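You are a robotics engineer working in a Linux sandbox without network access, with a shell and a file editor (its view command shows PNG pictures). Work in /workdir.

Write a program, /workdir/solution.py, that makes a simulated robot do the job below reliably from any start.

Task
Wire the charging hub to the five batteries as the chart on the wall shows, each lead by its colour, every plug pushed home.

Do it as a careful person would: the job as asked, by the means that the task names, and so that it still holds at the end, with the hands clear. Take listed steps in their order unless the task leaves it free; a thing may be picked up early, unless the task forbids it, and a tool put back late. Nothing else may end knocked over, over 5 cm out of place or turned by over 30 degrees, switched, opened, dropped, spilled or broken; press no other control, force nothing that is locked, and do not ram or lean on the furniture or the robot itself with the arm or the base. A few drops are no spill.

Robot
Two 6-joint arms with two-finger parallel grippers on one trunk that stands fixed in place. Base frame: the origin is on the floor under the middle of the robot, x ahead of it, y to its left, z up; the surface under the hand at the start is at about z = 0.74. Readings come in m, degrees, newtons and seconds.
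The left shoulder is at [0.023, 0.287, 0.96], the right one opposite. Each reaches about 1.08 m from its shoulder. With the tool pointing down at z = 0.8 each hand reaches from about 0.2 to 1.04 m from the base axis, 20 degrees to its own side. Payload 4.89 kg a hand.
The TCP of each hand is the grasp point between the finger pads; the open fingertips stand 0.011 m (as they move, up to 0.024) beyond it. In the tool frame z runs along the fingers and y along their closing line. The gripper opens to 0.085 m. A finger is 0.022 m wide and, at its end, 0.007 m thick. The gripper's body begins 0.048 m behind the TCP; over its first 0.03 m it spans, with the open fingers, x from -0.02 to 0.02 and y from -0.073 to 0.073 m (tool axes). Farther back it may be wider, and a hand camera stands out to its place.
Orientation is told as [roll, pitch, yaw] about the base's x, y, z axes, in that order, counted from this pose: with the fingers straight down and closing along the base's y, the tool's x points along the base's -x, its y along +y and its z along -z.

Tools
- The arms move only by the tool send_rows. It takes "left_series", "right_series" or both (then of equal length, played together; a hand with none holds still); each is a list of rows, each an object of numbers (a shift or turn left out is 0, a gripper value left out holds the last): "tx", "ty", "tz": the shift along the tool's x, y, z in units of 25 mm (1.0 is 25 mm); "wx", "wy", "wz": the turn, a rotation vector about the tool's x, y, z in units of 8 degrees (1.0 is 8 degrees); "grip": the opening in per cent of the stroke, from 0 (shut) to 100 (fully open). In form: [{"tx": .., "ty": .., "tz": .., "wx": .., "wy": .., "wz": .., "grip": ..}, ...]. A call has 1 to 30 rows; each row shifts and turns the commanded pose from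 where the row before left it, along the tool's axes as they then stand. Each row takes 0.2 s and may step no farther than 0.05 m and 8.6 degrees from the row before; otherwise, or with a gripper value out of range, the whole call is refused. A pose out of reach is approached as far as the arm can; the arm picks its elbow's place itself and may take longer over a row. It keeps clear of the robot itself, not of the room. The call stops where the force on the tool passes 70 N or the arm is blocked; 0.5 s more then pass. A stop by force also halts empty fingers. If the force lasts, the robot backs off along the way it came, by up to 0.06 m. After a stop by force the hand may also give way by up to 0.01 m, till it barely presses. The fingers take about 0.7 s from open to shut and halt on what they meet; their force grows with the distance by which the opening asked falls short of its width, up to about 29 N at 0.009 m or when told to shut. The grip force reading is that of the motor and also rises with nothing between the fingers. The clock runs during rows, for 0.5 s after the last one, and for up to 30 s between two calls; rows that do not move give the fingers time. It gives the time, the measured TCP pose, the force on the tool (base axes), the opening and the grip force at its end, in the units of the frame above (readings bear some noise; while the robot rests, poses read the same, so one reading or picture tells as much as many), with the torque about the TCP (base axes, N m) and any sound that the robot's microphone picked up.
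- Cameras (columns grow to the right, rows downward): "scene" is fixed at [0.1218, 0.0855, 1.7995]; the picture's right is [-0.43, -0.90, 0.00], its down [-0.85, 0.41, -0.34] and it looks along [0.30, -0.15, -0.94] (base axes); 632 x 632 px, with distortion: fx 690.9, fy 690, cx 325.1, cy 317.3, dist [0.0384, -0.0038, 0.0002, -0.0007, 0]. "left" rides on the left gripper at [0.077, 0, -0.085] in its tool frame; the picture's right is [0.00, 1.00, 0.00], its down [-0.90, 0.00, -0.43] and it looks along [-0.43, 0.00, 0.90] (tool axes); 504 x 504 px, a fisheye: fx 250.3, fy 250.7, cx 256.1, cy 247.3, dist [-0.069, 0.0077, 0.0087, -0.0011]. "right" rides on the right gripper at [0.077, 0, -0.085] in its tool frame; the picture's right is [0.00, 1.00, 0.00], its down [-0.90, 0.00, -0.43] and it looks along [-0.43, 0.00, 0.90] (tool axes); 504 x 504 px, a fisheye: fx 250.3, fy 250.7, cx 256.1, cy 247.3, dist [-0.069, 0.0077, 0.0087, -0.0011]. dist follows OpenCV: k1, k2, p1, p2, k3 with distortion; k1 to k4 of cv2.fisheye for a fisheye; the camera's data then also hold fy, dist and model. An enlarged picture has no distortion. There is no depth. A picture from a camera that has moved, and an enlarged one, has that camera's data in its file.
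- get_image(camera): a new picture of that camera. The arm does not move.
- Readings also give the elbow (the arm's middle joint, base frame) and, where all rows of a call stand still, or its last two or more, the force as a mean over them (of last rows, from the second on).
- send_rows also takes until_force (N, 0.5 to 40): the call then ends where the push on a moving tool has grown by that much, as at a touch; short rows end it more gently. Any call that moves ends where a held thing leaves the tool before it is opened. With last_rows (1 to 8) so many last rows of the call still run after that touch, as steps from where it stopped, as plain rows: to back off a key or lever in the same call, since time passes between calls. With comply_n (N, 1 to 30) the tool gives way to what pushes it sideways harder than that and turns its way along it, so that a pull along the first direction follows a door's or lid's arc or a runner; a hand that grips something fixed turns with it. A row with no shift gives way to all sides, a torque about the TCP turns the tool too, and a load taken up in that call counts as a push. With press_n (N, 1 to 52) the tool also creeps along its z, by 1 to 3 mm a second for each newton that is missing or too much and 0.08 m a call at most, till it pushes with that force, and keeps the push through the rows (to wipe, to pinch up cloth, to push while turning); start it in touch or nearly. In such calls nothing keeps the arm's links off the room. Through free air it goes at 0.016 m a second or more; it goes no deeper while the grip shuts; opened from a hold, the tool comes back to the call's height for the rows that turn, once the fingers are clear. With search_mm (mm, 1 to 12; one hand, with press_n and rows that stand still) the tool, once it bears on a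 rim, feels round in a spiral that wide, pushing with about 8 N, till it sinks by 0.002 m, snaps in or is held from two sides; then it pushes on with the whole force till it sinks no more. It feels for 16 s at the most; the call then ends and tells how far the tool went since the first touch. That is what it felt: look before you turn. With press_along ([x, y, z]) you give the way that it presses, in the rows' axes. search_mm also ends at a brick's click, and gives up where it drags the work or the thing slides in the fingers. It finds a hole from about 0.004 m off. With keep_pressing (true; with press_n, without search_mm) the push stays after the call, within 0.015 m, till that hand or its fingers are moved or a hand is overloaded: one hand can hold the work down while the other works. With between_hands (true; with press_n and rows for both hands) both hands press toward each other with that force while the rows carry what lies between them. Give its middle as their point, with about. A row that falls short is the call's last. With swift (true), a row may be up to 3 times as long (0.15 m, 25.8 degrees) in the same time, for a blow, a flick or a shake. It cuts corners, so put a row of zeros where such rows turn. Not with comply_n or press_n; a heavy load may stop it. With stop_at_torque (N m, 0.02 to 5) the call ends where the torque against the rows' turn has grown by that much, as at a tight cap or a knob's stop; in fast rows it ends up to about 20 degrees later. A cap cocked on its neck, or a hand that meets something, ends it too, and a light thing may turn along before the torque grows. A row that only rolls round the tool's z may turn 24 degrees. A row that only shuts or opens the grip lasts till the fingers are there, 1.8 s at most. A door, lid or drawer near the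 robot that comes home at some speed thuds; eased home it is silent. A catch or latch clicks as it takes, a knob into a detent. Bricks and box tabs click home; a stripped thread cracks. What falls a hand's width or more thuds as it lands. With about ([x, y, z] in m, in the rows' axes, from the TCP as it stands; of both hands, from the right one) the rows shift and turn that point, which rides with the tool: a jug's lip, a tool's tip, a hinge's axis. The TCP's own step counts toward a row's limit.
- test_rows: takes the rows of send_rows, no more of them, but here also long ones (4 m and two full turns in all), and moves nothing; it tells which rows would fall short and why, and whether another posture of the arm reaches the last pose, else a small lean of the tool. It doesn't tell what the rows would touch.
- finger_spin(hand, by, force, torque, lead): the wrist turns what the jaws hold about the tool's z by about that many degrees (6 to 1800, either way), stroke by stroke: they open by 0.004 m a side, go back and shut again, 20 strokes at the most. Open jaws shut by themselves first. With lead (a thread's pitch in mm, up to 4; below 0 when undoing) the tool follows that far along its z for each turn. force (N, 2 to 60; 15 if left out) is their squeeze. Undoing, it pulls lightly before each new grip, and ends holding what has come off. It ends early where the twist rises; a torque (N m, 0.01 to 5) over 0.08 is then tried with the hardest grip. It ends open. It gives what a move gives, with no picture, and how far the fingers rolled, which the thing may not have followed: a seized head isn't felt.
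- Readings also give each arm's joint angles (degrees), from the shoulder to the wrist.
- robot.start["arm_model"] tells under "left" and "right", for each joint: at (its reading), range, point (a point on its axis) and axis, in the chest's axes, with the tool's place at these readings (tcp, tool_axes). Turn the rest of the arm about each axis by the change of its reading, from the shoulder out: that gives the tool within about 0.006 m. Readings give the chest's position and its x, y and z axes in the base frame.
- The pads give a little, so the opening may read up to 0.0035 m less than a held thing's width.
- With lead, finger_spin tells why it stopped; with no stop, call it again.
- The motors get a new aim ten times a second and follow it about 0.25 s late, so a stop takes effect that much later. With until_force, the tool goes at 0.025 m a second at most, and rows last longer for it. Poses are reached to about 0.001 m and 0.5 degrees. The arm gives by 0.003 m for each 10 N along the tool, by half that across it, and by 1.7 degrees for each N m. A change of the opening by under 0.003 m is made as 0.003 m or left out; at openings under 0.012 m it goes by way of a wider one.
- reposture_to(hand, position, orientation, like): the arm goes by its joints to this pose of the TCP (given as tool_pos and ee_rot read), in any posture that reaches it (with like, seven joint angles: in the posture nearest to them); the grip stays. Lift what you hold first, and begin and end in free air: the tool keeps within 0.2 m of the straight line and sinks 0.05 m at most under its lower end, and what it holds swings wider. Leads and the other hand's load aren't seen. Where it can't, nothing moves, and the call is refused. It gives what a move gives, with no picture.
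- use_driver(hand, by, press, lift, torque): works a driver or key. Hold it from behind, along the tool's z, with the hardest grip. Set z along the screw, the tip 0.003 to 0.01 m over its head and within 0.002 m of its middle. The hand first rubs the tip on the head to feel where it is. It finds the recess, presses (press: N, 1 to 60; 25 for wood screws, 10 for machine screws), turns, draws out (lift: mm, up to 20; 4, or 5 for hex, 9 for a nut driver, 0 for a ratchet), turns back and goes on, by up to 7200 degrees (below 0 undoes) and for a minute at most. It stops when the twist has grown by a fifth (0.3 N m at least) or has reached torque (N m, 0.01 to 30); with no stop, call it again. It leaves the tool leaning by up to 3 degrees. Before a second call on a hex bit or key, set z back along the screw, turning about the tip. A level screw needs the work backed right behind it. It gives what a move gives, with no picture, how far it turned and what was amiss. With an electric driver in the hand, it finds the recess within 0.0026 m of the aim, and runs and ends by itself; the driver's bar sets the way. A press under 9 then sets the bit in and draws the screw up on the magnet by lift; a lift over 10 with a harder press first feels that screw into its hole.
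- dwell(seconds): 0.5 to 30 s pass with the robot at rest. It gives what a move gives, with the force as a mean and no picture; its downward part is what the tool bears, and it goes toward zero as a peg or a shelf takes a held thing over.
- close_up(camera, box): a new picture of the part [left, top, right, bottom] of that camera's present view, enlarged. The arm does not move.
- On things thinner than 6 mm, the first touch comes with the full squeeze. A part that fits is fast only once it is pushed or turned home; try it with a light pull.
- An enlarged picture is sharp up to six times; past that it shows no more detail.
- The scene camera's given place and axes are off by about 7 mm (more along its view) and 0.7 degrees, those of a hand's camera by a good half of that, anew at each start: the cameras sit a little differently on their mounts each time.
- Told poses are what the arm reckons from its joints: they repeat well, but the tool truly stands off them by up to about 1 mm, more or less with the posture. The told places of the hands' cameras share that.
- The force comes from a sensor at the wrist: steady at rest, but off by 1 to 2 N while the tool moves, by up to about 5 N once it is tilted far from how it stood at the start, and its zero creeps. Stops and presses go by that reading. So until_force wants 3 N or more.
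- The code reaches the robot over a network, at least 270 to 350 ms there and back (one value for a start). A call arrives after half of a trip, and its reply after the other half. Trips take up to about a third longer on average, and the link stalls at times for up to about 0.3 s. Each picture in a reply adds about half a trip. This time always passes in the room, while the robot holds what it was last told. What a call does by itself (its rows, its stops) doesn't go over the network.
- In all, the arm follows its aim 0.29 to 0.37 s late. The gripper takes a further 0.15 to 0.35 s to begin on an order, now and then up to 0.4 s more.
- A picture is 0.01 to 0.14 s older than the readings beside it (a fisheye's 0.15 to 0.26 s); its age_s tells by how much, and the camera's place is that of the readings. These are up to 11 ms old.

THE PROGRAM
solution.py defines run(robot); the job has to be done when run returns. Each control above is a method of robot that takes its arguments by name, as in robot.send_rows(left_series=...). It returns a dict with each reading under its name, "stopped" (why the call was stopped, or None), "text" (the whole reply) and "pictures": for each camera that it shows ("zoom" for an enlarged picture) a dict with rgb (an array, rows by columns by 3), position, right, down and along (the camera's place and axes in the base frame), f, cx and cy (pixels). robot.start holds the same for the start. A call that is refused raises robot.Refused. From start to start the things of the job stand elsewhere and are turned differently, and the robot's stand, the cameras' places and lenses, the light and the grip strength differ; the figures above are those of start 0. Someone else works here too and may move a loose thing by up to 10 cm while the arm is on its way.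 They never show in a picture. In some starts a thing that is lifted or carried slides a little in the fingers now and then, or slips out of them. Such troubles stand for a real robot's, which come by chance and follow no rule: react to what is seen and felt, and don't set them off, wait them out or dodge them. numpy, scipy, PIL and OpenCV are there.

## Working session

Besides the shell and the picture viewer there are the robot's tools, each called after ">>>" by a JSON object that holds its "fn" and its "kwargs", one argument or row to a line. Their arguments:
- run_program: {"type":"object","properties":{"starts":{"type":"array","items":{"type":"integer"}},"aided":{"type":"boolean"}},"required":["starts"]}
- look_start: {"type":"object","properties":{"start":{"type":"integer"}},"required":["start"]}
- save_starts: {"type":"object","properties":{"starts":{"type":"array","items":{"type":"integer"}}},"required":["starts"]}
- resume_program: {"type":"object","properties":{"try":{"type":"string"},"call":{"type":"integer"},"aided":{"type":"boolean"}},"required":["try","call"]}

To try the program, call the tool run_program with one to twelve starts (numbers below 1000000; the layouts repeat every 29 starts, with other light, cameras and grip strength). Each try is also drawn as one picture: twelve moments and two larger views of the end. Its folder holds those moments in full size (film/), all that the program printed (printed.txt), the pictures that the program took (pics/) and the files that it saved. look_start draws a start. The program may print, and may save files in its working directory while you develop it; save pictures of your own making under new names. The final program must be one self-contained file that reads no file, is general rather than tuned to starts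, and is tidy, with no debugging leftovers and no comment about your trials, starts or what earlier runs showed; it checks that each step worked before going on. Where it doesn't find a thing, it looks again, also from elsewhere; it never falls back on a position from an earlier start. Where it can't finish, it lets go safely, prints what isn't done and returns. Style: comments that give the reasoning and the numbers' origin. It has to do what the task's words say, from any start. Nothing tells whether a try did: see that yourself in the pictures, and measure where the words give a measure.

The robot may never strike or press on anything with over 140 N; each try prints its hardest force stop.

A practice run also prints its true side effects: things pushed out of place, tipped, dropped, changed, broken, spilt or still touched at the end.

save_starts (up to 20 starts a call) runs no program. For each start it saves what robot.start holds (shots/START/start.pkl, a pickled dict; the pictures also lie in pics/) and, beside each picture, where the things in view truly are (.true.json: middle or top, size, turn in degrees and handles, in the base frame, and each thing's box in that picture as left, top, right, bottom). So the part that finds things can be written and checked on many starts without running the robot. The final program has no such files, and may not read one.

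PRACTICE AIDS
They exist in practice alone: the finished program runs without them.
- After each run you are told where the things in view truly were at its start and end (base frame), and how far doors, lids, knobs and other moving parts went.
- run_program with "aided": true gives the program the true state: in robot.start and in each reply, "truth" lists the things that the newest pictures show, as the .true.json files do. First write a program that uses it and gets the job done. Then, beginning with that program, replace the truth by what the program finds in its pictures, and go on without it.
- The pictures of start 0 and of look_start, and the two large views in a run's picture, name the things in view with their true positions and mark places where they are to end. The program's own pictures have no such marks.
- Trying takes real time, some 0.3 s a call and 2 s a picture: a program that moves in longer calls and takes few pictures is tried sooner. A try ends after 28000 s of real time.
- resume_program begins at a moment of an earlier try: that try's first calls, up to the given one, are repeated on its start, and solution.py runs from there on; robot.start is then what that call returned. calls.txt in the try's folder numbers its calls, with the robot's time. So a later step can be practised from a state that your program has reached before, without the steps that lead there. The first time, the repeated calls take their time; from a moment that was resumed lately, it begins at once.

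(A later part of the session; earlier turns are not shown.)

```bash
            if arm.heard_snap:
                return True
            if force == 12 and depth() < 0.0015:
                return False
        return depth() > held.kind.blade - 0.001

    def inspect(self):
        """Look at every plug in its port; those that are not home no longer count."""
        for kind, arm in self.arms.items():
            keys = [key for key in self.home if key[1] is kind]
            self.withdraw()
            arm.move(looking_at(self.ports[kind][2], 0.2, 0, 28), opening=STROKE)
            for key in keys:
                plug = Plug(*key, self.port(key), turned(self.port_heading(kind)))
                seen, share = fit_plug(arm.zoom(plug.middle, 0.035), arm.bench_chroma, plug, PLUGGED)
                if share < 0.35:
                    self.home.discard(key)

    def work_on(self, plug):
        """One step for this plug: plug it in, or make it easier to take."""
        self.tries[plug.key] += 1
        grip = self.pick_up(plug)
        if grip:
            if not self.plug_in(*grip):
                self.put_down(*grip, plug)
        elif not self.grips(plug, self.top) or self.tries[plug.key] % 2 == 0:
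            self.withdraw()
            if not (self.distance_to_face(plug) < 0.065 and self.drag_out(plug)):
                self.tow(plug)

    def wire(self):
        self.find_ports()
        self.learn_colours()
        self.find_chart()
        for _ in range(MAX_STEPS):
            if len(self.home) == len(self.chart):
                self.inspect()
                if len(self.home) == len(self.chart):
                    return
            loose = self.survey() or self.survey(back=0.02, out=0.02, height=0.32)
            if not loose:
                return
            self.work_on(max(loose, key=lambda plug: self.urgency(plug, loose)))


def run(robot):
    job = Job(robot)
    job.wire()
    job.withdraw(STROKE)
    for key in job.chart.keys() - job.home:
        print(f"Not done: the {key[0]} lead's {key[1].name} plug is not in {key[1].labels[job.chart[key]]}.")
E
python - <<'E'
s=open('p4_job.py').read()
s=s.replace("pose.position[2] - arm.pose.position[2] if False else arm.pose.position[2] - pose.position[2]","arm.pose.position[2] - pose.position[2]")
open('p4_job.py','w').write(s)
s=open('p3_plugs.py').read()
s=s.replace('''def fit_plug(view''','''# How far a plug may be from its guessed pose: ahead, left, up, roll, pitch, yaw.
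LYING = np.array([0.004, 0.004, 0.001, 1.0, 3.0, 5.0])
HELD = np.array([0.004, 0.001, 0.0015, 1.0, 5.0, 1.0])
PLUGGED = np.array([0.004, 0.002, 0.0003, 0.5, 0.5, 1.5])


def fit_plug(view''')
open('p3_plugs.py','w').write(s)
E
cat > ../dbg.py <<'E'

def _fmt(v):
    if isinstance(v,Plug): return f'<{v.colour} {v.kind.name} {np.round(v.middle*1000,1)} a{np.round(angles_of(v.axes),1)}>'
    if isinstance(v,Pose): return f'<{np.round(v.position*1000,1)} {np.round(v.angles,1)}>'
    if isinstance(v,Arm): return v.name
    if isinstance(v,Kind): return v.name
    if isinstance(v,(View,TopView)): return '_'
    if isinstance(v,(tuple,list)): return '('+', '.join(map(_fmt,v))+')'
    if isinstance(v,(float,np.floating)): return f'{v:.4f}'
    return str(v)
_D=[0]; _J=[None]
def _say(*a): print(f'{_J[0].robot.n:4d} {_J[0].robot.t:6.1f} '+'  '*_D[0]+' '.join(map(_fmt,a)))
def _trace(cls,name,before=True,extra=None):
    f=getattr(cls,name)
    def g(self,*a,**k):
        if before: _say(name,*a)
        _D[0]+=1
        try: r=f(self,*a,**k)
        finally: _D[0]-=1
        _say(name,'->',r,*(extra(self,a,r) if extra else ())); return r
    setattr(cls,name,g)
def _true(p):
    t=_TRUTH.get(f'{p.colour} {p.kind.name} plug')
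    if not t: return ()
    return ('err',np.round(((p.tip+p.tail)/2-t['centre'])*1000,1),'true yaw',(t['yaw']+270)%360-180,'tilt',t['tilt'],t['foot_top_z'])
_tag=['']
_zoom,_look=Arm.zoom,Arm.look
def _z(self,p,r):
    v=_zoom(self,p,r); v.name=keep(_sys._getframe(1).f_code.co_name,v,err=self.mount_error,chroma=self.bench_chroma,pose=(self.pose.position,self.pose.angles),point=p); return v
def _l(self):
    v=_look(self); j=_J[0]; v.name=keep('look_'+self.name,v,err=self.mount_error,chroma=self.bench_chroma,ports={k.name:p for k,p in j.ports.items()},home=[(c,k.name) for c,k in j.home]); return v
import sys as _sys
Arm.zoom,Arm.look=_z,_l
_fit=fit_plug
def fit_plug(view,chroma,guess,spread,face_x=None):
    p,s=_fit(view,chroma,guess,spread,face_x)
    if s>0.35 or spread is not LYING:
        _say('fit',view.name,p,round(s,2),'moved',np.round((p.front-guess.front)@guess.axes*1000,1),*_true(p))
        im=view.rgb.copy()
        for q in plug_solids(p.kind)[:2]: cv2.polylines(im,[cv2.convexHull((view.project(p.front+q@p.axes.T)*16).astype(np.int32))],True,(255,255,255),1,cv2.LINE_AA,4)
        if s>getattr(view,'best',-1):
            view.best=s; cv2.imwrite(view.name+'.jpg',im[...,::-1])
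            d=_pk.load(open(view.name+'.pkl','rb')); d['guess']=(guess.colour,guess.kind.name,guess.front,guess.axes); d['face_x']=face_x; _pk.dump(d,open(view.name+'.pkl','wb'))
    return p,s
_fp=find_port
def find_port(view,kind,guess,reach,margin=0.003):
    r=_fp(view,kind,guess,reach,margin)
    if margin<0.003: _say('port',None if r is None else np.round((r-guess)*1000,2))
    return r
_mv=Arm.move
def _m(self,*path,**k):
    r=_mv(self,*path,**k); who=_sys._getframe(1).f_code.co_name
    if who=='shift': who=_sys._getframe(2).f_code.co_name
    if who=='grip': _say('grip',k['opening'],'->',self.opening,_J[0].robot.last.get(self.name+'_grip_force'))
    elif who in('push_home','plug_in'):
        L=_sys._getframe(2 if _sys._getframe(1).f_code.co_name=='shift' else 1).f_locals
        _say(' ',k.get('until_force',''),r,'tip',np.round((L['held'].carried(ORIGIN,self.pose).tip-L['port'])*1000,1),np.round(self.pose.angles,1),'F',self.force,self.opening)
    elif not r and 'until_force' not in k: _say('MOVE FAILED',who,self,self.pose,path[-1],self.force)
    return r
Arm.move=_m
_cr=Arm.can_reach
def _c(self,*p):
    r=_cr(self,*p)
    if not r: _say('NO REACH',self,p[-1],[v[:150] for k,v in _J[0].robot.last.items() if 'fall short' in k])
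    return r
Arm.can_reach=_c
for _n in('work_on','put_down','drag_out','tow','plug_in','inspect'): _trace(Job,_n)
_trace(Job,'touch_down',False,lambda s,a,r:(a[0],a[1]))
_trace(Job,'find_ports',False,lambda s,a,r:([p[[0,4]].ravel() for p in s.ports.values()],[x.mount_error for x in s.arms.values()]))
_trace(Job,'find_chart',False,lambda s,a,r:(''.join(f'{c[0]}{k.labels[n]} ' for (c,k),n in sorted(s.chart.items())),))
_sv=Job.survey
def _s(self,**k):
    r=_sv(self,**k)
    _say('survey',f'v{_N[0]:03d} real {_time.time()-_T0:.0f}',' '.join(f'{p.colour[0]}{p.kind.name[0].upper()}({(p.middle[0]-self.middle[0])*1000:.0f},{p.middle[1]*1000:.0f},{p.heading:.0f}){self.urgency(p,r):.1f}' for p in r),'' if len(r)+len(self.home)==10 else 'MISSING')
    return r
Job.survey=_s
_run=run
def run(robot):
    robot=Spy(robot); init=Job.__init__
    def i(self,r): init(self,r); _J[0]=self
    Job.__init__=i
    import io,contextlib
    log=open('log.txt','w'); real=_sys.stdout
    try:
        with contextlib.redirect_stdout(log): _run(robot)
    finally:
        log.close(); T=open('log.txt').read(); j=_J[0]
        print('home',len(j.home),'steps',sum(j.tries.values()),'drags',T.count('drag_out <'),'tows',T.count('tow <'),'putdowns',T.count('put_down ->'),'snaps',T.count('heard: snap'),'failedmoves',T.count('MOVE FAILED'),'real',round(_time.time()-_T0))
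        for l in T.split('\n'):
            if l.startswith('Not done') or 'STOPPED' in l: print(l[:170])
E
cd /workdir; dev/build.sh dev/dbg0.py dev/dbg.py; python -m pyflakes solution.py 2>/dev/null | head; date
```

```text
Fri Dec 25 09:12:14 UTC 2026
```

>>> {"fn": "run_program", "kwargs": {
  "starts": [0,6],
  "aided": true
}}

```text
start 0: the program ran to its end; ended at 560 s after 321 calls; force stops 0; side effects: none; picture: runs/011_start0/film.png
truly, at the start (base frame, m): red lead middle [0.41, 0.037, 0.742]; red wide plug middle [0.384, 0.31, 0.744], turned 6.0 degrees; red small plug middle [0.437, -0.235, 0.744], turned -174.0 degrees; blue lead middle [0.302, -0.145, 0.742]; blue wide plug middle [0.299, 0.129, 0.744], turned 0.0 degrees; blue small plug middle [0.302, -0.417, 0.744], turned -180.0 degrees; yellow lead middle [0.429, -0.079, 0.743]; yellow wide plug middle [0.415, 0.191, 0.744], turned 8.0 degrees; yellow small plug middle [0.426, -0.35, 0.744], turned -179.0 degrees; green lead middle [0.373, -0.151, 0.742]; green wide plug middle [0.346, 0.122, 0.744], turned 6.0 degrees; green small plug middle [0.401, -0.422, 0.744], turned -174.0 degrees; orange lead middle [0.312, 0.085, 0.743]; orange wide plug middle [0.326, 0.359, 0.744], turned -3.0 degrees; orange small plug middle [0.266, -0.181, 0.745], turned 157.0 degrees
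truly, at the end (base frame, m): red lead middle [0.382, -0.015, 0.752]; red wide plug middle [0.476, 0.171, 0.776], turned -90.0 degrees; red small plug middle [0.475, -0.215, 0.776], turned -91.0 degrees; blue lead middle [0.349, -0.014, 0.754]; blue wide plug middle [0.476, 0.133, 0.776], turned -89.0 degrees; blue small plug middle [0.475, -0.103, 0.776], turned -90.0 degrees; yellow lead middle [0.391, -0.116, 0.753]; yellow wide plug middle [0.476, 0.095, 0.776], turned -90.0 degrees; yellow small plug middle [0.475, -0.327, 0.776], turned -90.0 degrees; green lead middle [0.341, -0.046, 0.753]; green wide plug middle [0.476, 0.057, 0.776], turned -89.0 degrees; green small plug middle [0.475, -0.158, 0.776], turned -91.0 degrees; orange lead middle [0.373, -0.074, 0.76]; orange wide plug middle [0.476, 0.019, 0.777], turned -90.0 degrees; orange small plug middle [0.472, -0.267, 0.775], turned -100.0 degrees
home 10 steps 14 drags 0 tows 2 putdowns 0 snaps 9 failedmoves 0 real 924

start 6: the program ran to its end; ended at 791 s after 484 calls; force stops 0; side effects: none; picture: runs/011_start6/film.png
truly, at the start (base frame, m): red lead middle [0.499, -0.106, 0.742]; red wide plug middle [0.499, 0.168, 0.744], turned 0.0 degrees; red small plug middle [0.498, -0.38, 0.744], turned 180.0 degrees; blue lead middle [0.314, -0.269, 0.742]; blue wide plug middle [0.341, 0.001, 0.744], turned -13.0 degrees; blue small plug middle [0.323, -0.542, 0.744], turned -178.0 degrees; yellow lead middle [0.445, -0.149, 0.742]; yellow wide plug middle [0.459, 0.125, 0.744], turned -3.0 degrees; yellow small plug middle [0.431, -0.422, 0.744], turned 177.0 degrees; green lead middle [0.337, -0.179, 0.744]; green wide plug middle [0.313, 0.085, 0.744], turned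 -15.0 degrees; green small plug middle [0.348, -0.446, 0.744], turned -177.0 degrees; orange lead middle [0.364, -0.072, 0.742]; orange wide plug middle [0.375, 0.202, 0.744], turned -2.0 degrees; orange small plug middle [0.353, -0.345, 0.744], turned 178.0 degrees
truly, at the end (base frame, m): red lead middle [0.425, -0.121, 0.752]; red wide plug middle [0.526, 0.071, 0.776], turned -90.0 degrees; red small plug middle [0.525, -0.315, 0.776], turned -90.0 degrees; blue lead middle [0.394, -0.086, 0.755]; blue wide plug middle [0.526, 0.033, 0.776], turned -90.0 degrees; blue small plug middle [0.525, -0.203, 0.776], turned -90.0 degrees; yellow lead middle [0.439, -0.212, 0.754]; yellow wide plug middle [0.526, -0.005, 0.776], turned -89.0 degrees; yellow small plug middle [0.525, -0.427, 0.776], turned -91.0 degrees; green lead middle [0.397, -0.173, 0.759]; green wide plug middle [0.527, -0.043, 0.776], turned -90.0 degrees; green small plug middle [0.521, -0.257, 0.777], turned -94.0 degrees; orange lead middle [0.4, -0.221, 0.753]; orange wide plug middle [0.526, -0.081, 0.776], turned -90.0 degrees; orange small plug middle [0.525, -0.371, 0.776], turned -90.0 degrees
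home 10 steps 17 drags 1 tows 2 putdowns 1 snaps 10 failedmoves 0 real 1360
```

```bash
cd /workdir && ls && ls dev dev/src runs && wc -l dev/src/*.py && cat dev/src/p1_base.py
```

```text
__pycache__
dev
montage.py
pics
runs
shots
solution.py
start0
v
dev:
build.sh
dbg.py
dbg0.py
e1.py
e2.py
e3.py
e4.py
e5.py
e6.py
e7.py
e8.py
explib.py
mont.py
off.py
src
stations.pkl

dev/src:
p1_base.py
p2_station.py
p3_plugs.py
p4_job.py

runs:
003_start0
004_start0
005_start0
006_start0
007_start0
008_start0
009_start13
009_start3
009_start4
009_start5
010_start0
010_start1
011_start0
011_start6
  334 dev/src/p1_base.py
  136 dev/src/p2_station.py
  236 dev/src/p3_plugs.py
  508 dev/src/p4_job.py
 1214 total
"""Wire the charging hub to the five batteries as the chart on the wall shows.

The hands first find both rows of ports, which also calibrates their cameras,
and read the chart.  Then the program loops: it looks over the bench, picks the
plug that is best done next, frees it if need be, grips it, measures how it
sits in the fingers, pushes it home and checks that it is home.

Lengths are in metres, angles in degrees, forces in newtons.  Sizes of hub,
batteries and plugs are measured from enlarged pictures; sizes of the gripper
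come from the robot's description.
"""
from collections import Counter, namedtuple
from dataclasses import dataclass, replace

import cv2
import numpy as np
from scipy.optimize import least_squares
from scipy.spatial.transform import Rotation

X, Y, Z = np.eye(3)

# --- The robot ---------------------------------------------------------------
ROW_SHIFT, ROW_TURN = 0.025, 8.0    # units of a row
MAX_ROWS = 30
STROKE = 0.0853                     # opening at grip 100
FINGERTIP = 0.024                   # nearly shut fingers end this far beyond the TCP
PAD_HALF_WIDTH, PAD_THICKNESS = 0.011, 0.007
CAMERA_PLACE = np.array([0.077, 0.0, -0.085])
WRIST_DISTANCE = 0.24               # from the TCP back to the wrist's joints
# The nearly shut gripper, as felt by touch: height above the fingertips, how far
# it stands out there beyond a pad's face, and its half width along the tool's x.
GRIPPER_OUTLINE = ((0.0, 0.020, 0.039, 0.051, 0.072, 0.090),
                   (0.007, 0.015, 0.020, 0.032, 0.046, 0.055),
                   (0.011, 0.0145, 0.0145, 0.0145, 0.0175, 0.020))
FINGERS_DOWN = np.diag([-1.0, 1.0, -1.0])

# --- The things --------------------------------------------------------------
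BENCH_GUESS = 0.74                  # as told; corrected once the ports are found
PORT_HEIGHT = 0.036                 # of every port's middle above the bench
BODY_LENGTH, BODY_THICKNESS, BODY_ROUNDING = 0.030, 0.009, 0.002    # of both kinds of plug
SLEEVE_LENGTH, SLEEVE_RADII = 0.010, (0.0037, 0.0025)
CORD_LENGTH, CORD_RADIUS = 0.5, 0.00175

# A kind of plug, with the station that takes it.  The station is a box (length
# along the row, depth, height); a port is a frame round a hole, each given as
# (width, height), and shades are the grey levels of face, frame and hole.
Kind = namedtuple("Kind", "name hand width blade max_tilt labels pitch box frame hole shades")
WIDE = Kind("wide", "left", 0.017, 0.009, 10.0, "12345", 0.038, (0.220, 0.050, 0.062),
            (0.0143, 0.0070), (0.0130, 0.0057), (45, 100, 25))
SMALL = Kind("small", "right", 0.013, 0.006, 13.0, "ABCDE", 0.056, (0.266, 0.042, 0.084),
             (0.0110, 0.0055), (0.0097, 0.0042), (110, 75, 15))
KINDS = (WIDE, SMALL)

# Colours as log(R/G) + i log(B/G), counted from the bench's own colour, so that
# a camera's exposure and colour cast drop out.  GREY is anything colourless.
COLOURS = {"red": 0.74 + 0.08j, "orange": 0.49 - 0.42j, "yellow": 0.09 - 0.88j,
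           "green": -0.55 - 0.28j, "blue": -0.44 + 0.61j}
GREY = -0.10 + 0.13j

# --- The way of working ------------------------------------------------------
GRIP_PLACE = 0.021      # pads' middle behind the body's front: 6 mm of room at the port
GRIP_PLAY = 0.003       # on either side of a plug before the fingers shut
TRAVEL_HEIGHT = 0.125   # TCP above the bench: fingertips 17 mm above the batteries
TOUCH = 4.0             # the least force that the wrist tells from its noise, and a bit
MAX_STEPS = 60          # ten plugs, and room for freeing them and for second tries


class GiveUp(Exception):
    """Something that the whole job needs could not be found."""


# --- Geometry ----------------------------------------------------------------
def unit(vector):
    return vector / max(np.linalg.norm(vector), 1e-9)


def turned(yaw, tilt=0.0, lean=0.0):
    """Axes (as columns) that head along yaw, rolled by tilt, nose up by lean."""
    return Rotation.from_euler("ZXY", [yaw, tilt, -lean], degrees=True).as_matrix()


def angles_of(axes, near_yaw=0.0):
    """The inverse of turned(), with the yaw taken within 180 of near_yaw."""
    yaw, tilt, pitch = Rotation.from_matrix(axes).as_euler("ZXY", degrees=True)
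    return np.array([near_yaw + (yaw - near_yaw + 180) % 360 - 180, tilt, -pitch])


def plane_grid(size, resolution):
    """Coordinates of the pixels of a centred picture: to the right, downward."""
    counts = np.round(np.array(size) / resolution / 2).astype(int)
    return np.meshgrid(*(np.arange(-n, n + 1) * resolution for n in counts))


class Pose:
    """A place of the TCP with the tool's yaw, tilt and lean.

    Yaw is where a held plug points, with the camera behind it.  Lean tips the
    top of the tool back toward the camera, tilt tips it to the right.
    """

    def __init__(self, position, angles=(0.0, 0.0, 0.0)):
        self.position = np.array(position, float)
        self.angles = np.array(angles, float)
        self.axes = turned(*self.angles) @ FINGERS_DOWN

    def shifted(self, shift):
        return Pose(self.position + shift, self.angles)

    def at_height(self, z):
        return self.shifted((z - self.position[2]) * Z)

    def point(self, local):
        return self.position + np.asarray(local) @ self.axes.T

    def gap(self, other):
        """A distance between poses, with a degree counted as a millimetre."""
        return (np.linalg.norm(self.position - other.position)
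                + 0.001 * np.linalg.norm(self.angles - other.angles))


ORIGIN = Pose((0.0, 0.0, 0.0))


def looking_at(target, distance, yaw, slant, tilt=0.0):
    """The pose whose camera sees the target at this slant from straight down.

    The target comes to lie 21 degrees off the tool's z: near the middle of the
    picture, and clear of the fingertips, which begin at 31.
    """
    pose = Pose(target, (yaw, tilt, slant - 21.0))
    sight = np.array([-np.sin(np.radians(21.0)), 0.0, np.cos(np.radians(21.0))])
    return pose.shifted(-pose.axes @ (CAMERA_PLACE + distance * sight))


# --- Pictures ----------------------------------------------------------------
class View:
    """A picture with its camera, put right by the error of the camera's mount."""

    def __init__(self, picture, mount_error):
        self.picture, self.rgb = picture, picture["rgb"]
        told = np.array([picture["right"], picture["down"], picture["along"]])
        self.origin = picture["position"] + mount_error[:3] @ told
        self.axes = Rotation.from_rotvec(mount_error[3:]).as_matrix().T @ told
        self.focal = np.array([picture["f"], picture.get("fy", picture["f"])])
        self.centre = np.array([picture["cx"], picture["cy"]])

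    def project(self, points):
        local = (np.asarray(points) - self.origin) @ self.axes.T
        across, along = local[..., :2], local[..., 2:]
        if self.picture.get("model") == "fisheye":
            radius = np.maximum(np.linalg.norm(across, axis=-1, keepdims=True), 1e-9)
            angle = np.arctan2(radius, along)
            bent = angle * np.polyval([*self.picture["dist"][::-1], 1.0], angle ** 2)
            return across * bent / radius * self.focal + self.centre
        return across / np.maximum(along, 1e-6) * self.focal + self.centre

    def pixel_size(self, point):
        return np.linalg.norm(point - self.origin) / self.focal[0]

    def onto_plane(self, point, axis, level):
        """Where the line of sight through a point meets the plane axis . p = level."""
        sight = point - self.origin
        return self.origin + sight * (level - self.origin @ axis) / (sight @ axis)

    def rectify(self, centre, right, down, size, resolution):
        """The picture as if it were painted on a plane and seen square on."""
        a, b = plane_grid(size, resolution)
        pixels = self.project(centre + a[..., None] * right + b[..., None] * down)
        return cv2.remap(self.rgb, pixels.astype(np.float32), None, cv2.INTER_LINEAR)


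def chroma(rgb):
    log = np.log(rgb.astype(np.float32) + 8)    # the 8 tames the noise of dark parts
    return log[..., 0] - log[..., 1] + 1j * (log[..., 2] - log[..., 1])


def colour_strengths(rgb, bench_chroma):
    """For each lead colour a picture that is about 1 on it and 0 elsewhere."""
    tint = chroma(rgb) - bench_chroma
    references = np.array(list(COLOURS.values()), np.complex64)[:, None, None]
    nearest = (tint * np.conj(references / abs(references))).real.argmax(0)
    strength = np.minimum((tint / references).real, ((tint - GREY) / (references - GREY)).real)
    return {colour: np.where(nearest == i, strength[i].clip(0), 0).astype(np.float32)
            for i, colour in enumerate(COLOURS)}


def best_match(scores):
    """The highest score and its place (right, down) from the middle, in pixels."""
    row, column = np.unravel_index(scores.argmax(), scores.shape)
    place = np.array([column, row], float)
    for axis, line, index in ((0, scores[row], column), (1, scores[:, column], row)):
        if 0 < index < len(line) - 1:
            before, peak, after = line[index - 1:index + 2]
            place[axis] += 0.5 * (before - after) / min(before - 2 * peak + after, -1e-9)
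    return float(scores[row, column]), place - (np.array(scores.shape[::-1]) - 1) / 2


# --- Arms --------------------------------------------------------------------
class Arm:
    """One arm with its gripper and camera.

    pose is what the arm last reported.  command is where it has been sent,
    which is what rows count from, even if the arm fell short of it.
    """

    def __init__(self, robot, name):
        self.robot, self.name = robot, name
        self.side = 1 if name == "left" else -1
        self.shoulder = np.add(robot.start["chest position"],
                               robot.start["arm_model"][name]["point"][0])
        self.mount_error = np.zeros(6)
        self.bench_chroma = 0j
        self.read(robot.start, 0.0)
        self.command = self.pose
        lens = robot.start["pictures"][name]
        self.lens_axes = np.array([lens["right"], lens["down"], lens["along"]]) @ self.pose.axes

    def read(self, reply, near_yaw):
        turn = Rotation.from_euler("xyz", reply[self.name + "_ee_rot"], degrees=True)
        self.pose = Pose(reply[self.name + "_tool_pos"], angles_of(turn.as_matrix(), near_yaw))
        self.force = np.array(reply[self.name + "_contact_force"])
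        self.opening = reply[self.name + "_gripper_width"]
        self.heard_snap = "snap" in reply.get("text", "")

    def follow(self, reply, poses):
        """Take in the reply to rows that led through the poses; true if it got there."""
        start, goal = self.command, poses[-1]
        self.read(reply, poses[len(poses) // 2].angles[0])
        miss = self.pose.position - goal.position
        arrived = (np.linalg.norm(miss) < 0.008
                   and max(abs(self.pose.angles - goal.angles)) < 3 and not reply["stopped"])
        if reply["stopped"] and "is now the measured" in reply["stopped"]:
            self.command = self.pose
        elif reply["stopped"]:      # it stays on its line, as far as the tool has got
            nearest = min([start, *poses], key=lambda pose: pose.gap(self.pose))
            line = unit(goal.position - start.position)
            self.command = nearest.shifted(line * (line @ (self.pose.position - nearest.position)))
        elif arrived and np.linalg.norm(self.force) < 3:
            # Stops leave small errors in this bookkeeping; a free arm shows them.
            self.command = Pose(goal.position + miss / 2, (goal.angles + self.pose.angles) / 2)
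        else:
            self.command = goal
        return arrived

    def steps(self, path, step=0.045, swing=7.0):
        """The path cut into poses that are no more than a row apart."""
        poses = []
        for start, goal in zip([self.command, *path], path):
            way, turn = goal.position - start.position, goal.angles - start.angles
            count = int(max(np.linalg.norm(way) / step, np.linalg.norm(turn) / swing)) + 1
            poses += [Pose(start.position + share * way, start.angles + share * turn)
                      for share in np.arange(1, count + 1) / count]
        return poses

    def rows(self, poses):
        rows = []
        for last, pose in zip([self.command, *poses], poses):
            shift = (pose.position - last.position) @ last.axes / ROW_SHIFT
            turn = Rotation.from_matrix(last.axes.T @ pose.axes).as_rotvec(degrees=True) / ROW_TURN
            rows.append(dict(zip(("tx", "ty", "tz", "wx", "wy", "wz"), map(float, (*shift, *turn)))))
        return rows

    def move(self, *path, opening=None, step=0.045, **options):
        """Go through the poses; true if the arm got to the last one."""
        return play({self: self.steps(path, step)}, opening, **options)

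    def shift(self, way, **options):
        return self.move(self.command.shifted(way), **options)

    def grip(self, opening):
        self.move(self.command, opening=opening)

    def has_room(self, pose):
        """Whether the wrist stays clear of the robot's shoulder and trunk.

        The limits are those at which test_rows begins to refuse; this is only
        a quick filter, and can_reach has the last word.
        """
        wrist = pose.point([0.0, 0.0, -WRIST_DISTANCE])
        return 0.278 < np.hypot(*(wrist - self.shoulder)[:2]) < 0.74 and wrist[0] > 0.225

    def can_reach(self, *path):
        rows = self.rows(self.steps(path, 0.15, 30.0))
        reply = self.robot.test_rows(**{self.name + "_series": rows})
        return not any("fall short" in key for key in reply)

    def look(self):
        picture = self.robot.get_image(camera=self.name)["pictures"][self.name]
        return View(picture, self.mount_error)

    def zoom(self, point, radius):
        """An enlarged picture of all that lies within the radius of a point."""
        right, down, along = self.lens_axes @ self.pose.axes.T
        lens = dict(self.robot.start["pictures"][self.name], right=right, down=down,
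                    along=along, position=self.pose.point(CAMERA_PLACE))
        view = View(lens, self.mount_error)
        half = np.clip(radius / view.pixel_size(point), 42, 200)    # 42 px: six times
        middle = np.clip(view.project(point), half, view.rgb.shape[0] - half)
        box = [int(v) for v in (*(middle - half), *(middle + half))]
        picture = self.robot.close_up(camera=self.name, box=box)["pictures"]["zoom"]
        return View(picture, self.mount_error)


def play(steps, opening=None, **options):
    """Lead one or both arms through their poses; true if they all got there."""
    count = max(map(len, steps.values()))
    for first in range(0, count, MAX_ROWS):
        numbers = range(first, min(first + MAX_ROWS, count))
        part = {arm: [poses[min(n, len(poses) - 1)] for n in numbers] for arm, poses in steps.items()}
        series = {arm.name + "_series": arm.rows(poses) for arm, poses in part.items()}
        if opening is not None:
            for rows in series.values():
                rows[0]["grip"] = float(np.clip(100 * opening / STROKE, 0, 100))
        reply = next(iter(steps)).robot.send_rows(**series, **options)
        if not all([arm.follow(reply, poses) for arm, poses in part.items()]):
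            return False
    return True


def move_together(paths, opening=None):
    return play({arm: arm.steps(path) for arm, path in paths.items()}, opening)


def gripper_points(opening):
    """Points on the fingers, their links and the camera, in the tool's axes."""
    heights = np.linspace(0, GRIPPER_OUTLINE[0][-1], 13)
    across = np.interp(heights, GRIPPER_OUTLINE[0], GRIPPER_OUTLINE[1]) + opening / 2
    along = np.interp(heights, GRIPPER_OUTLINE[0], GRIPPER_OUTLINE[2])
    fingers = [(i * x, j * y, FINGERTIP - h) for h, x, y in zip(heights, along, across)
               for i in (-1, 0, 1) for j in np.linspace(-1, 1, 9)]
    camera = [(x, y, -0.072) for x in (0.055, 0.085, 0.115) for y in (-0.022, 0.0, 0.022)]
    return np.array(fingers + camera)
```

```bash
cd /workdir && cat dev/src/p2_station.py
```

```text
# --- Hub, batteries and chart ------------------------------------------------
def spot_station(view, kind):
    """The middle port's rough place, from the station's outline seen from above.

    Hub and batteries are both colder in colour than the bench; the hub is also
    darker, the batteries are lighter, with dark gaps between them.
    """
    length, depth, height = kind.box
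    centre, resolution = np.array([0.55, 0.0, BENCH_GUESS + height]), 0.002
    top = view.rectify(centre, -Y, -X, (1.3, 0.5), resolution).astype(np.float32) + 4
    a, b = plane_grid((length + 0.04, depth + 0.04), resolution)
    inside = (abs(a) < length / 2) & (abs(b) < depth / 2)
    cells = abs((a + kind.pitch / 2) % kind.pitch - kind.pitch / 2) < depth / 2
    shade = np.where(inside, np.where(cells & (kind is SMALL), 0.5, -1.0), 0.0)
    pairs = ((np.log(top.mean(2)), shade), (np.log(top[..., 0] / top[..., 2]), -1.0 * inside))
    score, (right, down) = best_match(sum(
        cv2.matchTemplate(picture, cv2.GaussianBlur(pattern.astype(np.float32), (0, 0), 1.5),
                          cv2.TM_CCOEFF_NORMED) for picture, pattern in pairs) / 2)
    if score < 0.45:
        return None
    return (centre - (right * Y + down * X) * resolution
            - depth / 2 * X + (PORT_HEIGHT - height) * Z)


def port_scores(view, kind, centre, reach, resolution, margin=0.003):
    """How well a port fits at each place of the face within reach of a point."""
    size = np.array(kind.frame) + 2 * margin
    a, b = plane_grid(size, resolution)
    pattern = np.full(a.shape, kind.shades[0], np.float32)
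    for (width, height), shade in zip((kind.frame, kind.hole), kind.shades[1:]):
        cover = (((width / 2 - abs(a)) / resolution + 0.5).clip(0, 1)
                 * ((height / 2 - abs(b)) / resolution + 0.5).clip(0, 1))
        pattern += (cover * (shade - pattern)).astype(np.float32)
    blur = max(0.7 * view.pixel_size(centre), 0.00025) / resolution
    pattern = cv2.GaussianBlur(pattern, (0, 0), blur, sigmaY=1.4 * blur)
    face = view.rectify(centre, -Y, -Z, size + 2 * np.array(reach), resolution)
    return cv2.matchTemplate(face.astype(np.float32).mean(2), pattern, cv2.TM_CCOEFF_NORMED)


def find_port(view, kind, guess, reach, margin=0.003):
    """The port's middle on the plane of the guess, or None."""
    resolution = max(0.6 * view.pixel_size(guess), 0.0001)
    score, place = best_match(port_scores(view, kind, guess, (reach, reach), resolution, margin))
    if score < 0.7 or max(abs(place)) * resolution > reach - 0.0003:
        return None
    return guess - (place[0] * Y + place[1] * Z) * resolution


def row_of_ports(kind, middle, yaw=0.0):
    """The five ports from left to right."""
    return middle + np.arange(2, -3, -1)[:, None] * kind.pitch * turned(yaw)[:, 1]


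def find_port_row(view, kind, guess):
    """The middle port's place where five ports fit at once, or None.

    The guess may be more than a pitch off.  If it is off in depth as well, the
    row looks too long or too short on its plane, so several scales are tried.
    """
    resolution = 0.0004
    scores = port_scores(view, kind, guess, (2 * kind.pitch + 0.09, 0.025), resolution)
    scores = cv2.dilate(scores, np.ones((5, 7), np.uint8))
    best_score, middle = 0.55, None
    for scale in np.linspace(0.88, 1.12, 25):
        pitch = round(scale * kind.pitch / resolution)
        span = scores.shape[1] - 4 * pitch
        score, (right, down) = best_match(
            np.min([scores[:, i * pitch:i * pitch + span] for i in range(5)], axis=0))
        if score > best_score:
            seen = guess - (right * Y + down * Z) * resolution
            best_score, middle = score, view.origin + (seen - view.origin) / scale
    return middle


def adjust_ports(views, kind, middle):
    """Ports and the camera's mount error that agree best with all views, or None."""
    guess = np.concatenate([np.zeros(6), middle, [0.0]])    # mount error, middle port, yaw
    sightings = []

    def misfit(values):
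        ports = row_of_ports(kind, values[6:9], values[9])
        parts = [values[:3] / 0.004, values[3:6] / 0.007]   # the mount's stated error
        for view, numbers, pixels in sightings:
            error = View(view.picture, values[:6]).project(ports[numbers]) - pixels
            parts.append(error.ravel() * view.pixel_size(middle) / 0.00015)
        return np.concatenate(parts)

    for reach in (0.014, 0.003):    # the second pass looks where the first one points
        sightings.clear()
        for view in views:
            view = View(view.picture, guess[:6])
            found = {number: find_port(view, kind, port, reach)
                     for number, port in enumerate(row_of_ports(kind, guess[6:9], guess[9]))}
            numbers = [number for number, port in found.items() if port is not None]
            if numbers:
                sightings.append((view, numbers, view.project([found[n] for n in numbers])))
        if len(sightings) < 4 or len({n for _, numbers, _ in sightings for n in numbers}) < 5:
            return None
        fit = least_squares(misfit, guess, x_scale=[0.001] * 9 + [0.1], loss="soft_l1")
        guess = fit.x
    if np.percentile(abs(fit.fun), 75) > 4:     # 0.6 mm
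        return None
    return row_of_ports(kind, guess[6:9], guess[9]), guess[:6]


def read_chart(view, bench_chroma, centre):
    """{(colour, kind): port number} as drawn on the wall, or None.

    Each colour's line ends in a plug symbol under a hub port at the top and in
    one over a battery at the bottom.  Both rows run from left to right, as the
    labels on hub and batteries do, so a symbol's rank in its row is its port.
    """
    resolution = 0.001
    wall = view.rectify(centre, -Y, -Z, (0.6, 0.26), resolution)
    ends = {kind: {} for kind in KINDS}
    for colour, strength in colour_strengths(wall, bench_chroma).items():
        # The symbols are 14 mm and more across; this removes lines and specks.
        solid = cv2.morphologyEx((strength > 0.6).astype(np.uint8), cv2.MORPH_OPEN,
                                 np.ones((10, 10), np.uint8))
        _, _, boxes, middles = cv2.connectedComponentsWithStats(solid)
        symbols = sorted((tuple(m[::-1]) for m, box in zip(middles[1:], boxes[1:])
                          if box[cv2.CC_STAT_AREA] < 900))
        if len(symbols) < 2:
            return None
        ends[WIDE][colour], ends[SMALL][colour] = symbols[0], symbols[-1]
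    chart = {}
    for kind, symbols in ends.items():
        order = sorted(symbols, key=lambda colour: symbols[colour][1])
        heights, places = np.array([symbols[colour] for colour in order]).T
        gaps = np.diff(places)
        if np.ptp(heights) > 0.3 * gaps.mean() or np.ptp(gaps) > 0.3 * gaps.mean():
            return None     # not five evenly spaced symbols on one line
        chart.update({(colour, kind): number for number, colour in enumerate(order)})
    return chart
```

```bash
cd /workdir && cat dev/src/p3_plugs.py
```

```text
# --- Plugs -------------------------------------------------------------------
@dataclass(frozen=True, eq=False)
class Plug:
    """A plug's pose: the middle of its body's front, and axes ahead, left, up."""
    colour: str
    kind: Kind
    front: np.ndarray
    axes: np.ndarray

    @property
    def key(self):
        return self.colour, self.kind

    @property
    def heading(self):
        return angles_of(self.axes)[0]

    @property
    def middle(self):
        return self.ahead(-BODY_LENGTH / 2)

    @property
    def tip(self):
        return self.ahead(self.kind.blade)

    @property
    def tail(self):
        return self.ahead(-BODY_LENGTH - SLEEVE_LENGTH)

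    def ahead(self, distance):
        return self.front + distance * self.axes[:, 0]

    def carried(self, start, end):
        """This plug after a ride with the tool from one pose to another."""
        turn = end.axes @ start.axes.T
        return replace(self, front=end.position + turn @ (self.front - start.position),
                       axes=turn @ self.axes)


class TopView:
    """The lead colours on a level plane, seen from above with +x upward.

    Of two views, the first gives the left half and the second the right half.
    """

    def __init__(self, sources, centre, size, resolution):
        self.centre, self.resolution = np.array(centre, float), resolution
        halves = [colour_strengths(view.rectify(self.centre, -Y, -X, size, resolution), bench)
                  for view, bench in sources]
        rows, columns = halves[0]["red"].shape
        self.middle = (np.array([columns, rows]) - 1) / 2
        self.strength = {
            colour: np.hstack([halves[0][colour][:, :columns // 2],
                               halves[-1][colour][:, columns // 2:]]).clip(0, 1)
            for colour in COLOURS}

    def points(self, pixels):
        offset = (np.asarray(pixels) - self.middle) * self.resolution
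        return self.centre - offset[..., :1] * Y - offset[..., 1:] * X

    def pixels(self, points):
        return self.middle - (np.asarray(points) - self.centre)[..., 1::-1] / self.resolution

    def cut_out(self, picture, centre, heading, size):
        """A part of the picture, turned so that the heading points to the right."""
        half = np.round(np.array(size) / self.resolution / 2).astype(int)
        sin, cos = np.sin(np.radians(heading)), np.cos(np.radians(heading))
        turn = np.array([[-sin, cos], [-cos, -sin]])
        warp = np.column_stack([turn, self.pixels(centre) - turn @ half])
        return cv2.warpAffine(picture, warp, tuple(2 * half + 1),
                              flags=cv2.INTER_LINEAR | cv2.WARP_INVERSE_MAP)

    def foreign(self, colour):
        """Where the leads of the other colours are."""
        others = [strength for name, strength in self.strength.items() if name != colour]
        return (np.max(others, axis=0) > 0.4).astype(np.float32)

    def crowding(self, plug):
        """What lies where the fingers must go: (blocked, cord at left, cord at right).

        Fingers can stand on a cord beside the plug, but neither on one that
        crosses the plug nor on another plug.
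        """
        size, half_width = (0.05, 0.066), plug.kind.width / 2
        foreign = self.cut_out(self.foreign(plug.colour), plug.ahead(-GRIP_PLACE), plug.heading, size)
        thick = cv2.morphologyEx(foreign, cv2.MORPH_OPEN, np.ones((int(0.0095 / self.resolution),) * 2))
        a, b = plane_grid(size, self.resolution)
        beside = abs(a) < PAD_HALF_WIDTH + 0.002
        over = beside & (abs(b) < half_width - 0.0015)
        under_fingers = beside & (abs(b) < half_width + GRIP_PLAY + PAD_THICKNESS + 0.001)
        blocked = foreign[over].mean() > 0.05 or thick[under_fingers].mean() > 0.01
        return blocked, *(foreign[under_fingers & (side * b < 0)].mean() > 0.025 for side in (1, -1))

    def trace_cord(self, plug):
        """Places where the cord shows: (length from the plug, point, heading to the plug)."""
        point, heading, missed, places = plug.tail, plug.heading, 0, []
        reach = np.arange(0.003, 0.02, 0.002)[:, None, None]
        for length in np.arange(0.006, 0.32, 0.006):
            turns = np.arange(-32, 33, 4)
            ways = -np.array([turned(heading + turn)[:, 0] for turn in turns])
            seen = cv2.remap(self.strength[plug.colour],
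                             self.pixels(point + reach * ways).astype(np.float32), None, cv2.INTER_LINEAR)
            best = np.argmax(seen.mean(0) - abs(turns) / 400)     # straight on where it is hidden
            point, heading = point + 0.006 * ways[best], heading + turns[best]
            missed = 0 if seen[:3, best].min() > 0.3 else missed + 1
            if missed > 6:
                break
            if not missed:
                places.append((length, point, heading))
        return places

    def plugs(self, colour):
        """The plugs of this colour, the most plug-like first.

        A disc of 11 mm fits into a plug's body but not into a cord, so only the
        places that fill such a disc need the full pattern.
        """
        a, b = plane_grid((0.011, 0.011), self.resolution)
        disc = (np.hypot(a, b) <= 0.0055).astype(np.float32)
        filled = cv2.filter2D(self.strength[colour], -1, disc / disc.sum())
        found = []
        while len(found) < 4 and filled.max() > 0.5:
            peak = cv2.minMaxLoc(filled)[3]
            found.append(self.match_plug(colour, self.points(peak)))
            for place in (peak, self.pixels(found[-1][1].ahead(-0.02))):
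                cv2.circle(filled, np.round(place).astype(int), int(0.026 / self.resolution), 0, -1)
        return [plug for score, plug in sorted(found, key=lambda item: -item[0]) if score > 0.75]

    def match_plug(self, colour, near):
        """Score and pose of the best fit of body, sleeve and start of cord.

        The pattern lies between the two kinds, which are told apart later.
        """
        width, half = (WIDE.width + SMALL.width) / 2, BODY_LENGTH / 2
        a, b = plane_grid((0.064, 0.032), self.resolution)
        half_width = np.select([a > half, a > -half, a > -half - SLEEVE_LENGTH],
                               [-1.0, width / 2, np.mean(SLEEVE_RADII)], CORD_RADIUS)
        pattern = ((half_width - abs(b)) / self.resolution + 0.5).clip(0, 1).astype(np.float32)
        pattern = cv2.GaussianBlur(pattern, (0, 0), 0.0012 / self.resolution)

        def fit(heading):
            part = self.cut_out(self.strength[colour], near, heading, (0.092, 0.044))
            return *best_match(cv2.matchTemplate(part, pattern, cv2.TM_CCOEFF_NORMED)), heading

        rough = max(map(fit, range(-180, 180, 15)), key=lambda item: item[0])[2]
        score, place, heading = max(map(fit, range(rough - 9, rough + 10, 3)), key=lambda item: item[0])
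        axes = turned(heading)
        front = near + axes @ [place[0] * self.resolution + half, -place[1] * self.resolution, 0]
        across = self.cut_out(self.strength[colour], front - half * axes[:, 0], heading, (0.016, 0.03))
        seen_width = (across.mean(1) > across.max() / 2).sum() * self.resolution
        return score, Plug(colour, WIDE if seen_width > width + 0.001 else SMALL, front, axes)


def plug_solids(kind):
    """Points on the plug's convex parts: rounded body, sleeve, start of the cord."""
    signs = np.array([(i, j, k) for i in (-1, 1) for j in (-1, 1) for k in (-1, 1)])
    arc = np.array([unit(np.array(v, float)) for v in np.ndindex(3, 3, 3) if max(v) == 2])
    core = np.array([BODY_LENGTH, kind.width, BODY_THICKNESS]) / 2 - BODY_ROUNDING
    body = (signs[:, None] * (core + BODY_ROUNDING * arc)).reshape(-1, 3) - BODY_LENGTH / 2 * X
    phase = np.linspace(0, 2 * np.pi, 16, endpoint=False)[:, None]
    ring = np.cos(phase) * Y + np.sin(phase) * Z
    tail = BODY_LENGTH + SLEEVE_LENGTH
    sleeve = np.vstack([SLEEVE_RADII[0] * ring - BODY_LENGTH * X, SLEEVE_RADII[1] * ring - tail * X])
    cord = np.vstack([CORD_RADIUS * ring - tail * X, CORD_RADIUS * ring - (tail + 0.02) * X])
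    return body, sleeve, cord


def outside_distance(pixels, cloud):
    """How far the pixels lie outside the convex outline of a cloud of pixels."""
    hull = cloud[cv2.convexHull(cloud.astype(np.float32), returnPoints=False).ravel()]
    edges = np.roll(hull, -1, axis=0) - hull
    normals = edges[:, ::-1] * (1, -1) / np.maximum(np.linalg.norm(edges, axis=1), 1e-9)[:, None]
    return (pixels @ normals.T - (hull * normals).sum(1)).max(1)


# How far a plug may be from its guessed pose: ahead, left, up, roll, pitch, yaw.
LYING = np.array([0.004, 0.004, 0.001, 1.0, 3.0, 5.0])
HELD = np.array([0.004, 0.001, 0.0015, 1.0, 5.0, 1.0])
PLUGGED = np.array([0.004, 0.002, 0.0003, 0.5, 0.5, 1.5])


def fit_plug(view, bench_chroma, guess, spread, face_x=None):
    """Fit the plug's outline to its colour's outline in an enlarged picture.

    spread tells how far the guess may be off: ahead, left, up (m) and roll,
    pitch, yaw (degrees).  With face_x the blade's tip is known to touch that
    plane.  Gives the plug and the share of its outline that the picture bears
    out, which is near 0 if no such plug is there.
    """
    strength = cv2.GaussianBlur(colour_strengths(view.rgb, bench_chroma)[guess.colour], (0, 0), 1.0)
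    solids, size = plug_solids(guess.kind), view.pixel_size(guess.middle)
    inside = np.zeros(strength.shape, np.uint8)
    cv2.fillConvexPoly(inside, cv2.convexHull(view.project(
        guess.front + solids[0] @ guess.axes.T).round().astype(np.int32)), 1)
    level = np.percentile(strength[inside > 0], 70) if inside.any() else 0.0
    if level < 0.4:
        return guess, 0.0
    contours, _ = cv2.findContours((strength > level / 2).astype(np.uint8),
                                   cv2.RETR_EXTERNAL, cv2.CHAIN_APPROX_NONE)
    edge = np.vstack(contours)[::3, 0].astype(float)
    edge = edge[np.all((edge > 1) & (edge < np.array(strength.shape) - 2), axis=1)]

    def placed(values):
        steps = values[:6] * spread
        axes = guess.axes @ Rotation.from_rotvec(steps[3:], degrees=True).as_matrix()
        middle = guess.middle + guess.axes @ steps[:3]
        return replace(guess, front=middle + BODY_LENGTH / 2 * axes[:, 0], axes=axes)

    def distances(values, pixels):
        plug = placed(values)
        parts = [outside_distance(pixels, view.project(plug.front + solid @ plug.axes.T))
                 for solid in solids]
        # values[6] lets blur and shading make the whole outline fatter or thinner.
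        return np.min(parts, axis=0) * size + values[6] * 0.0001, np.argmin(parts, axis=0)

    def misfit(values, pixels, tolerance):
        # Neighbouring pixels err alike, so they count as 40 measurements in all.
        errors = np.arctan(distances(values, pixels)[0] / tolerance) * tolerance / 0.0002
        touch = [] if face_x is None else [(placed(values).tip[0] - face_x) / 0.0004]
        return np.concatenate([errors * np.sqrt(40 / len(pixels)), values, touch])

    values = np.zeros(7)
    for tolerance in (0.003, 0.0008, 0.0003):
        distance, part = distances(values, edge)
        pixels = edge[(abs(distance) < 2.5 * tolerance) & (part < 2)]   # the cord may bend
        if len(pixels) < 20:
            return guess, 0.0
        values = least_squares(misfit, values, args=(pixels, tolerance), method="lm",
                               xtol=1e-3, ftol=1e-3).x
    plug = placed(values)
    distance, part = distances(values, edge)
    body = view.project(plug.front + solids[0] @ plug.axes.T).astype(np.float32)
    length = cv2.arcLength(cv2.convexHull(body), True)
    return plug, 3 * np.sum((abs(distance) < 0.0005) & (part == 0)) / length
```

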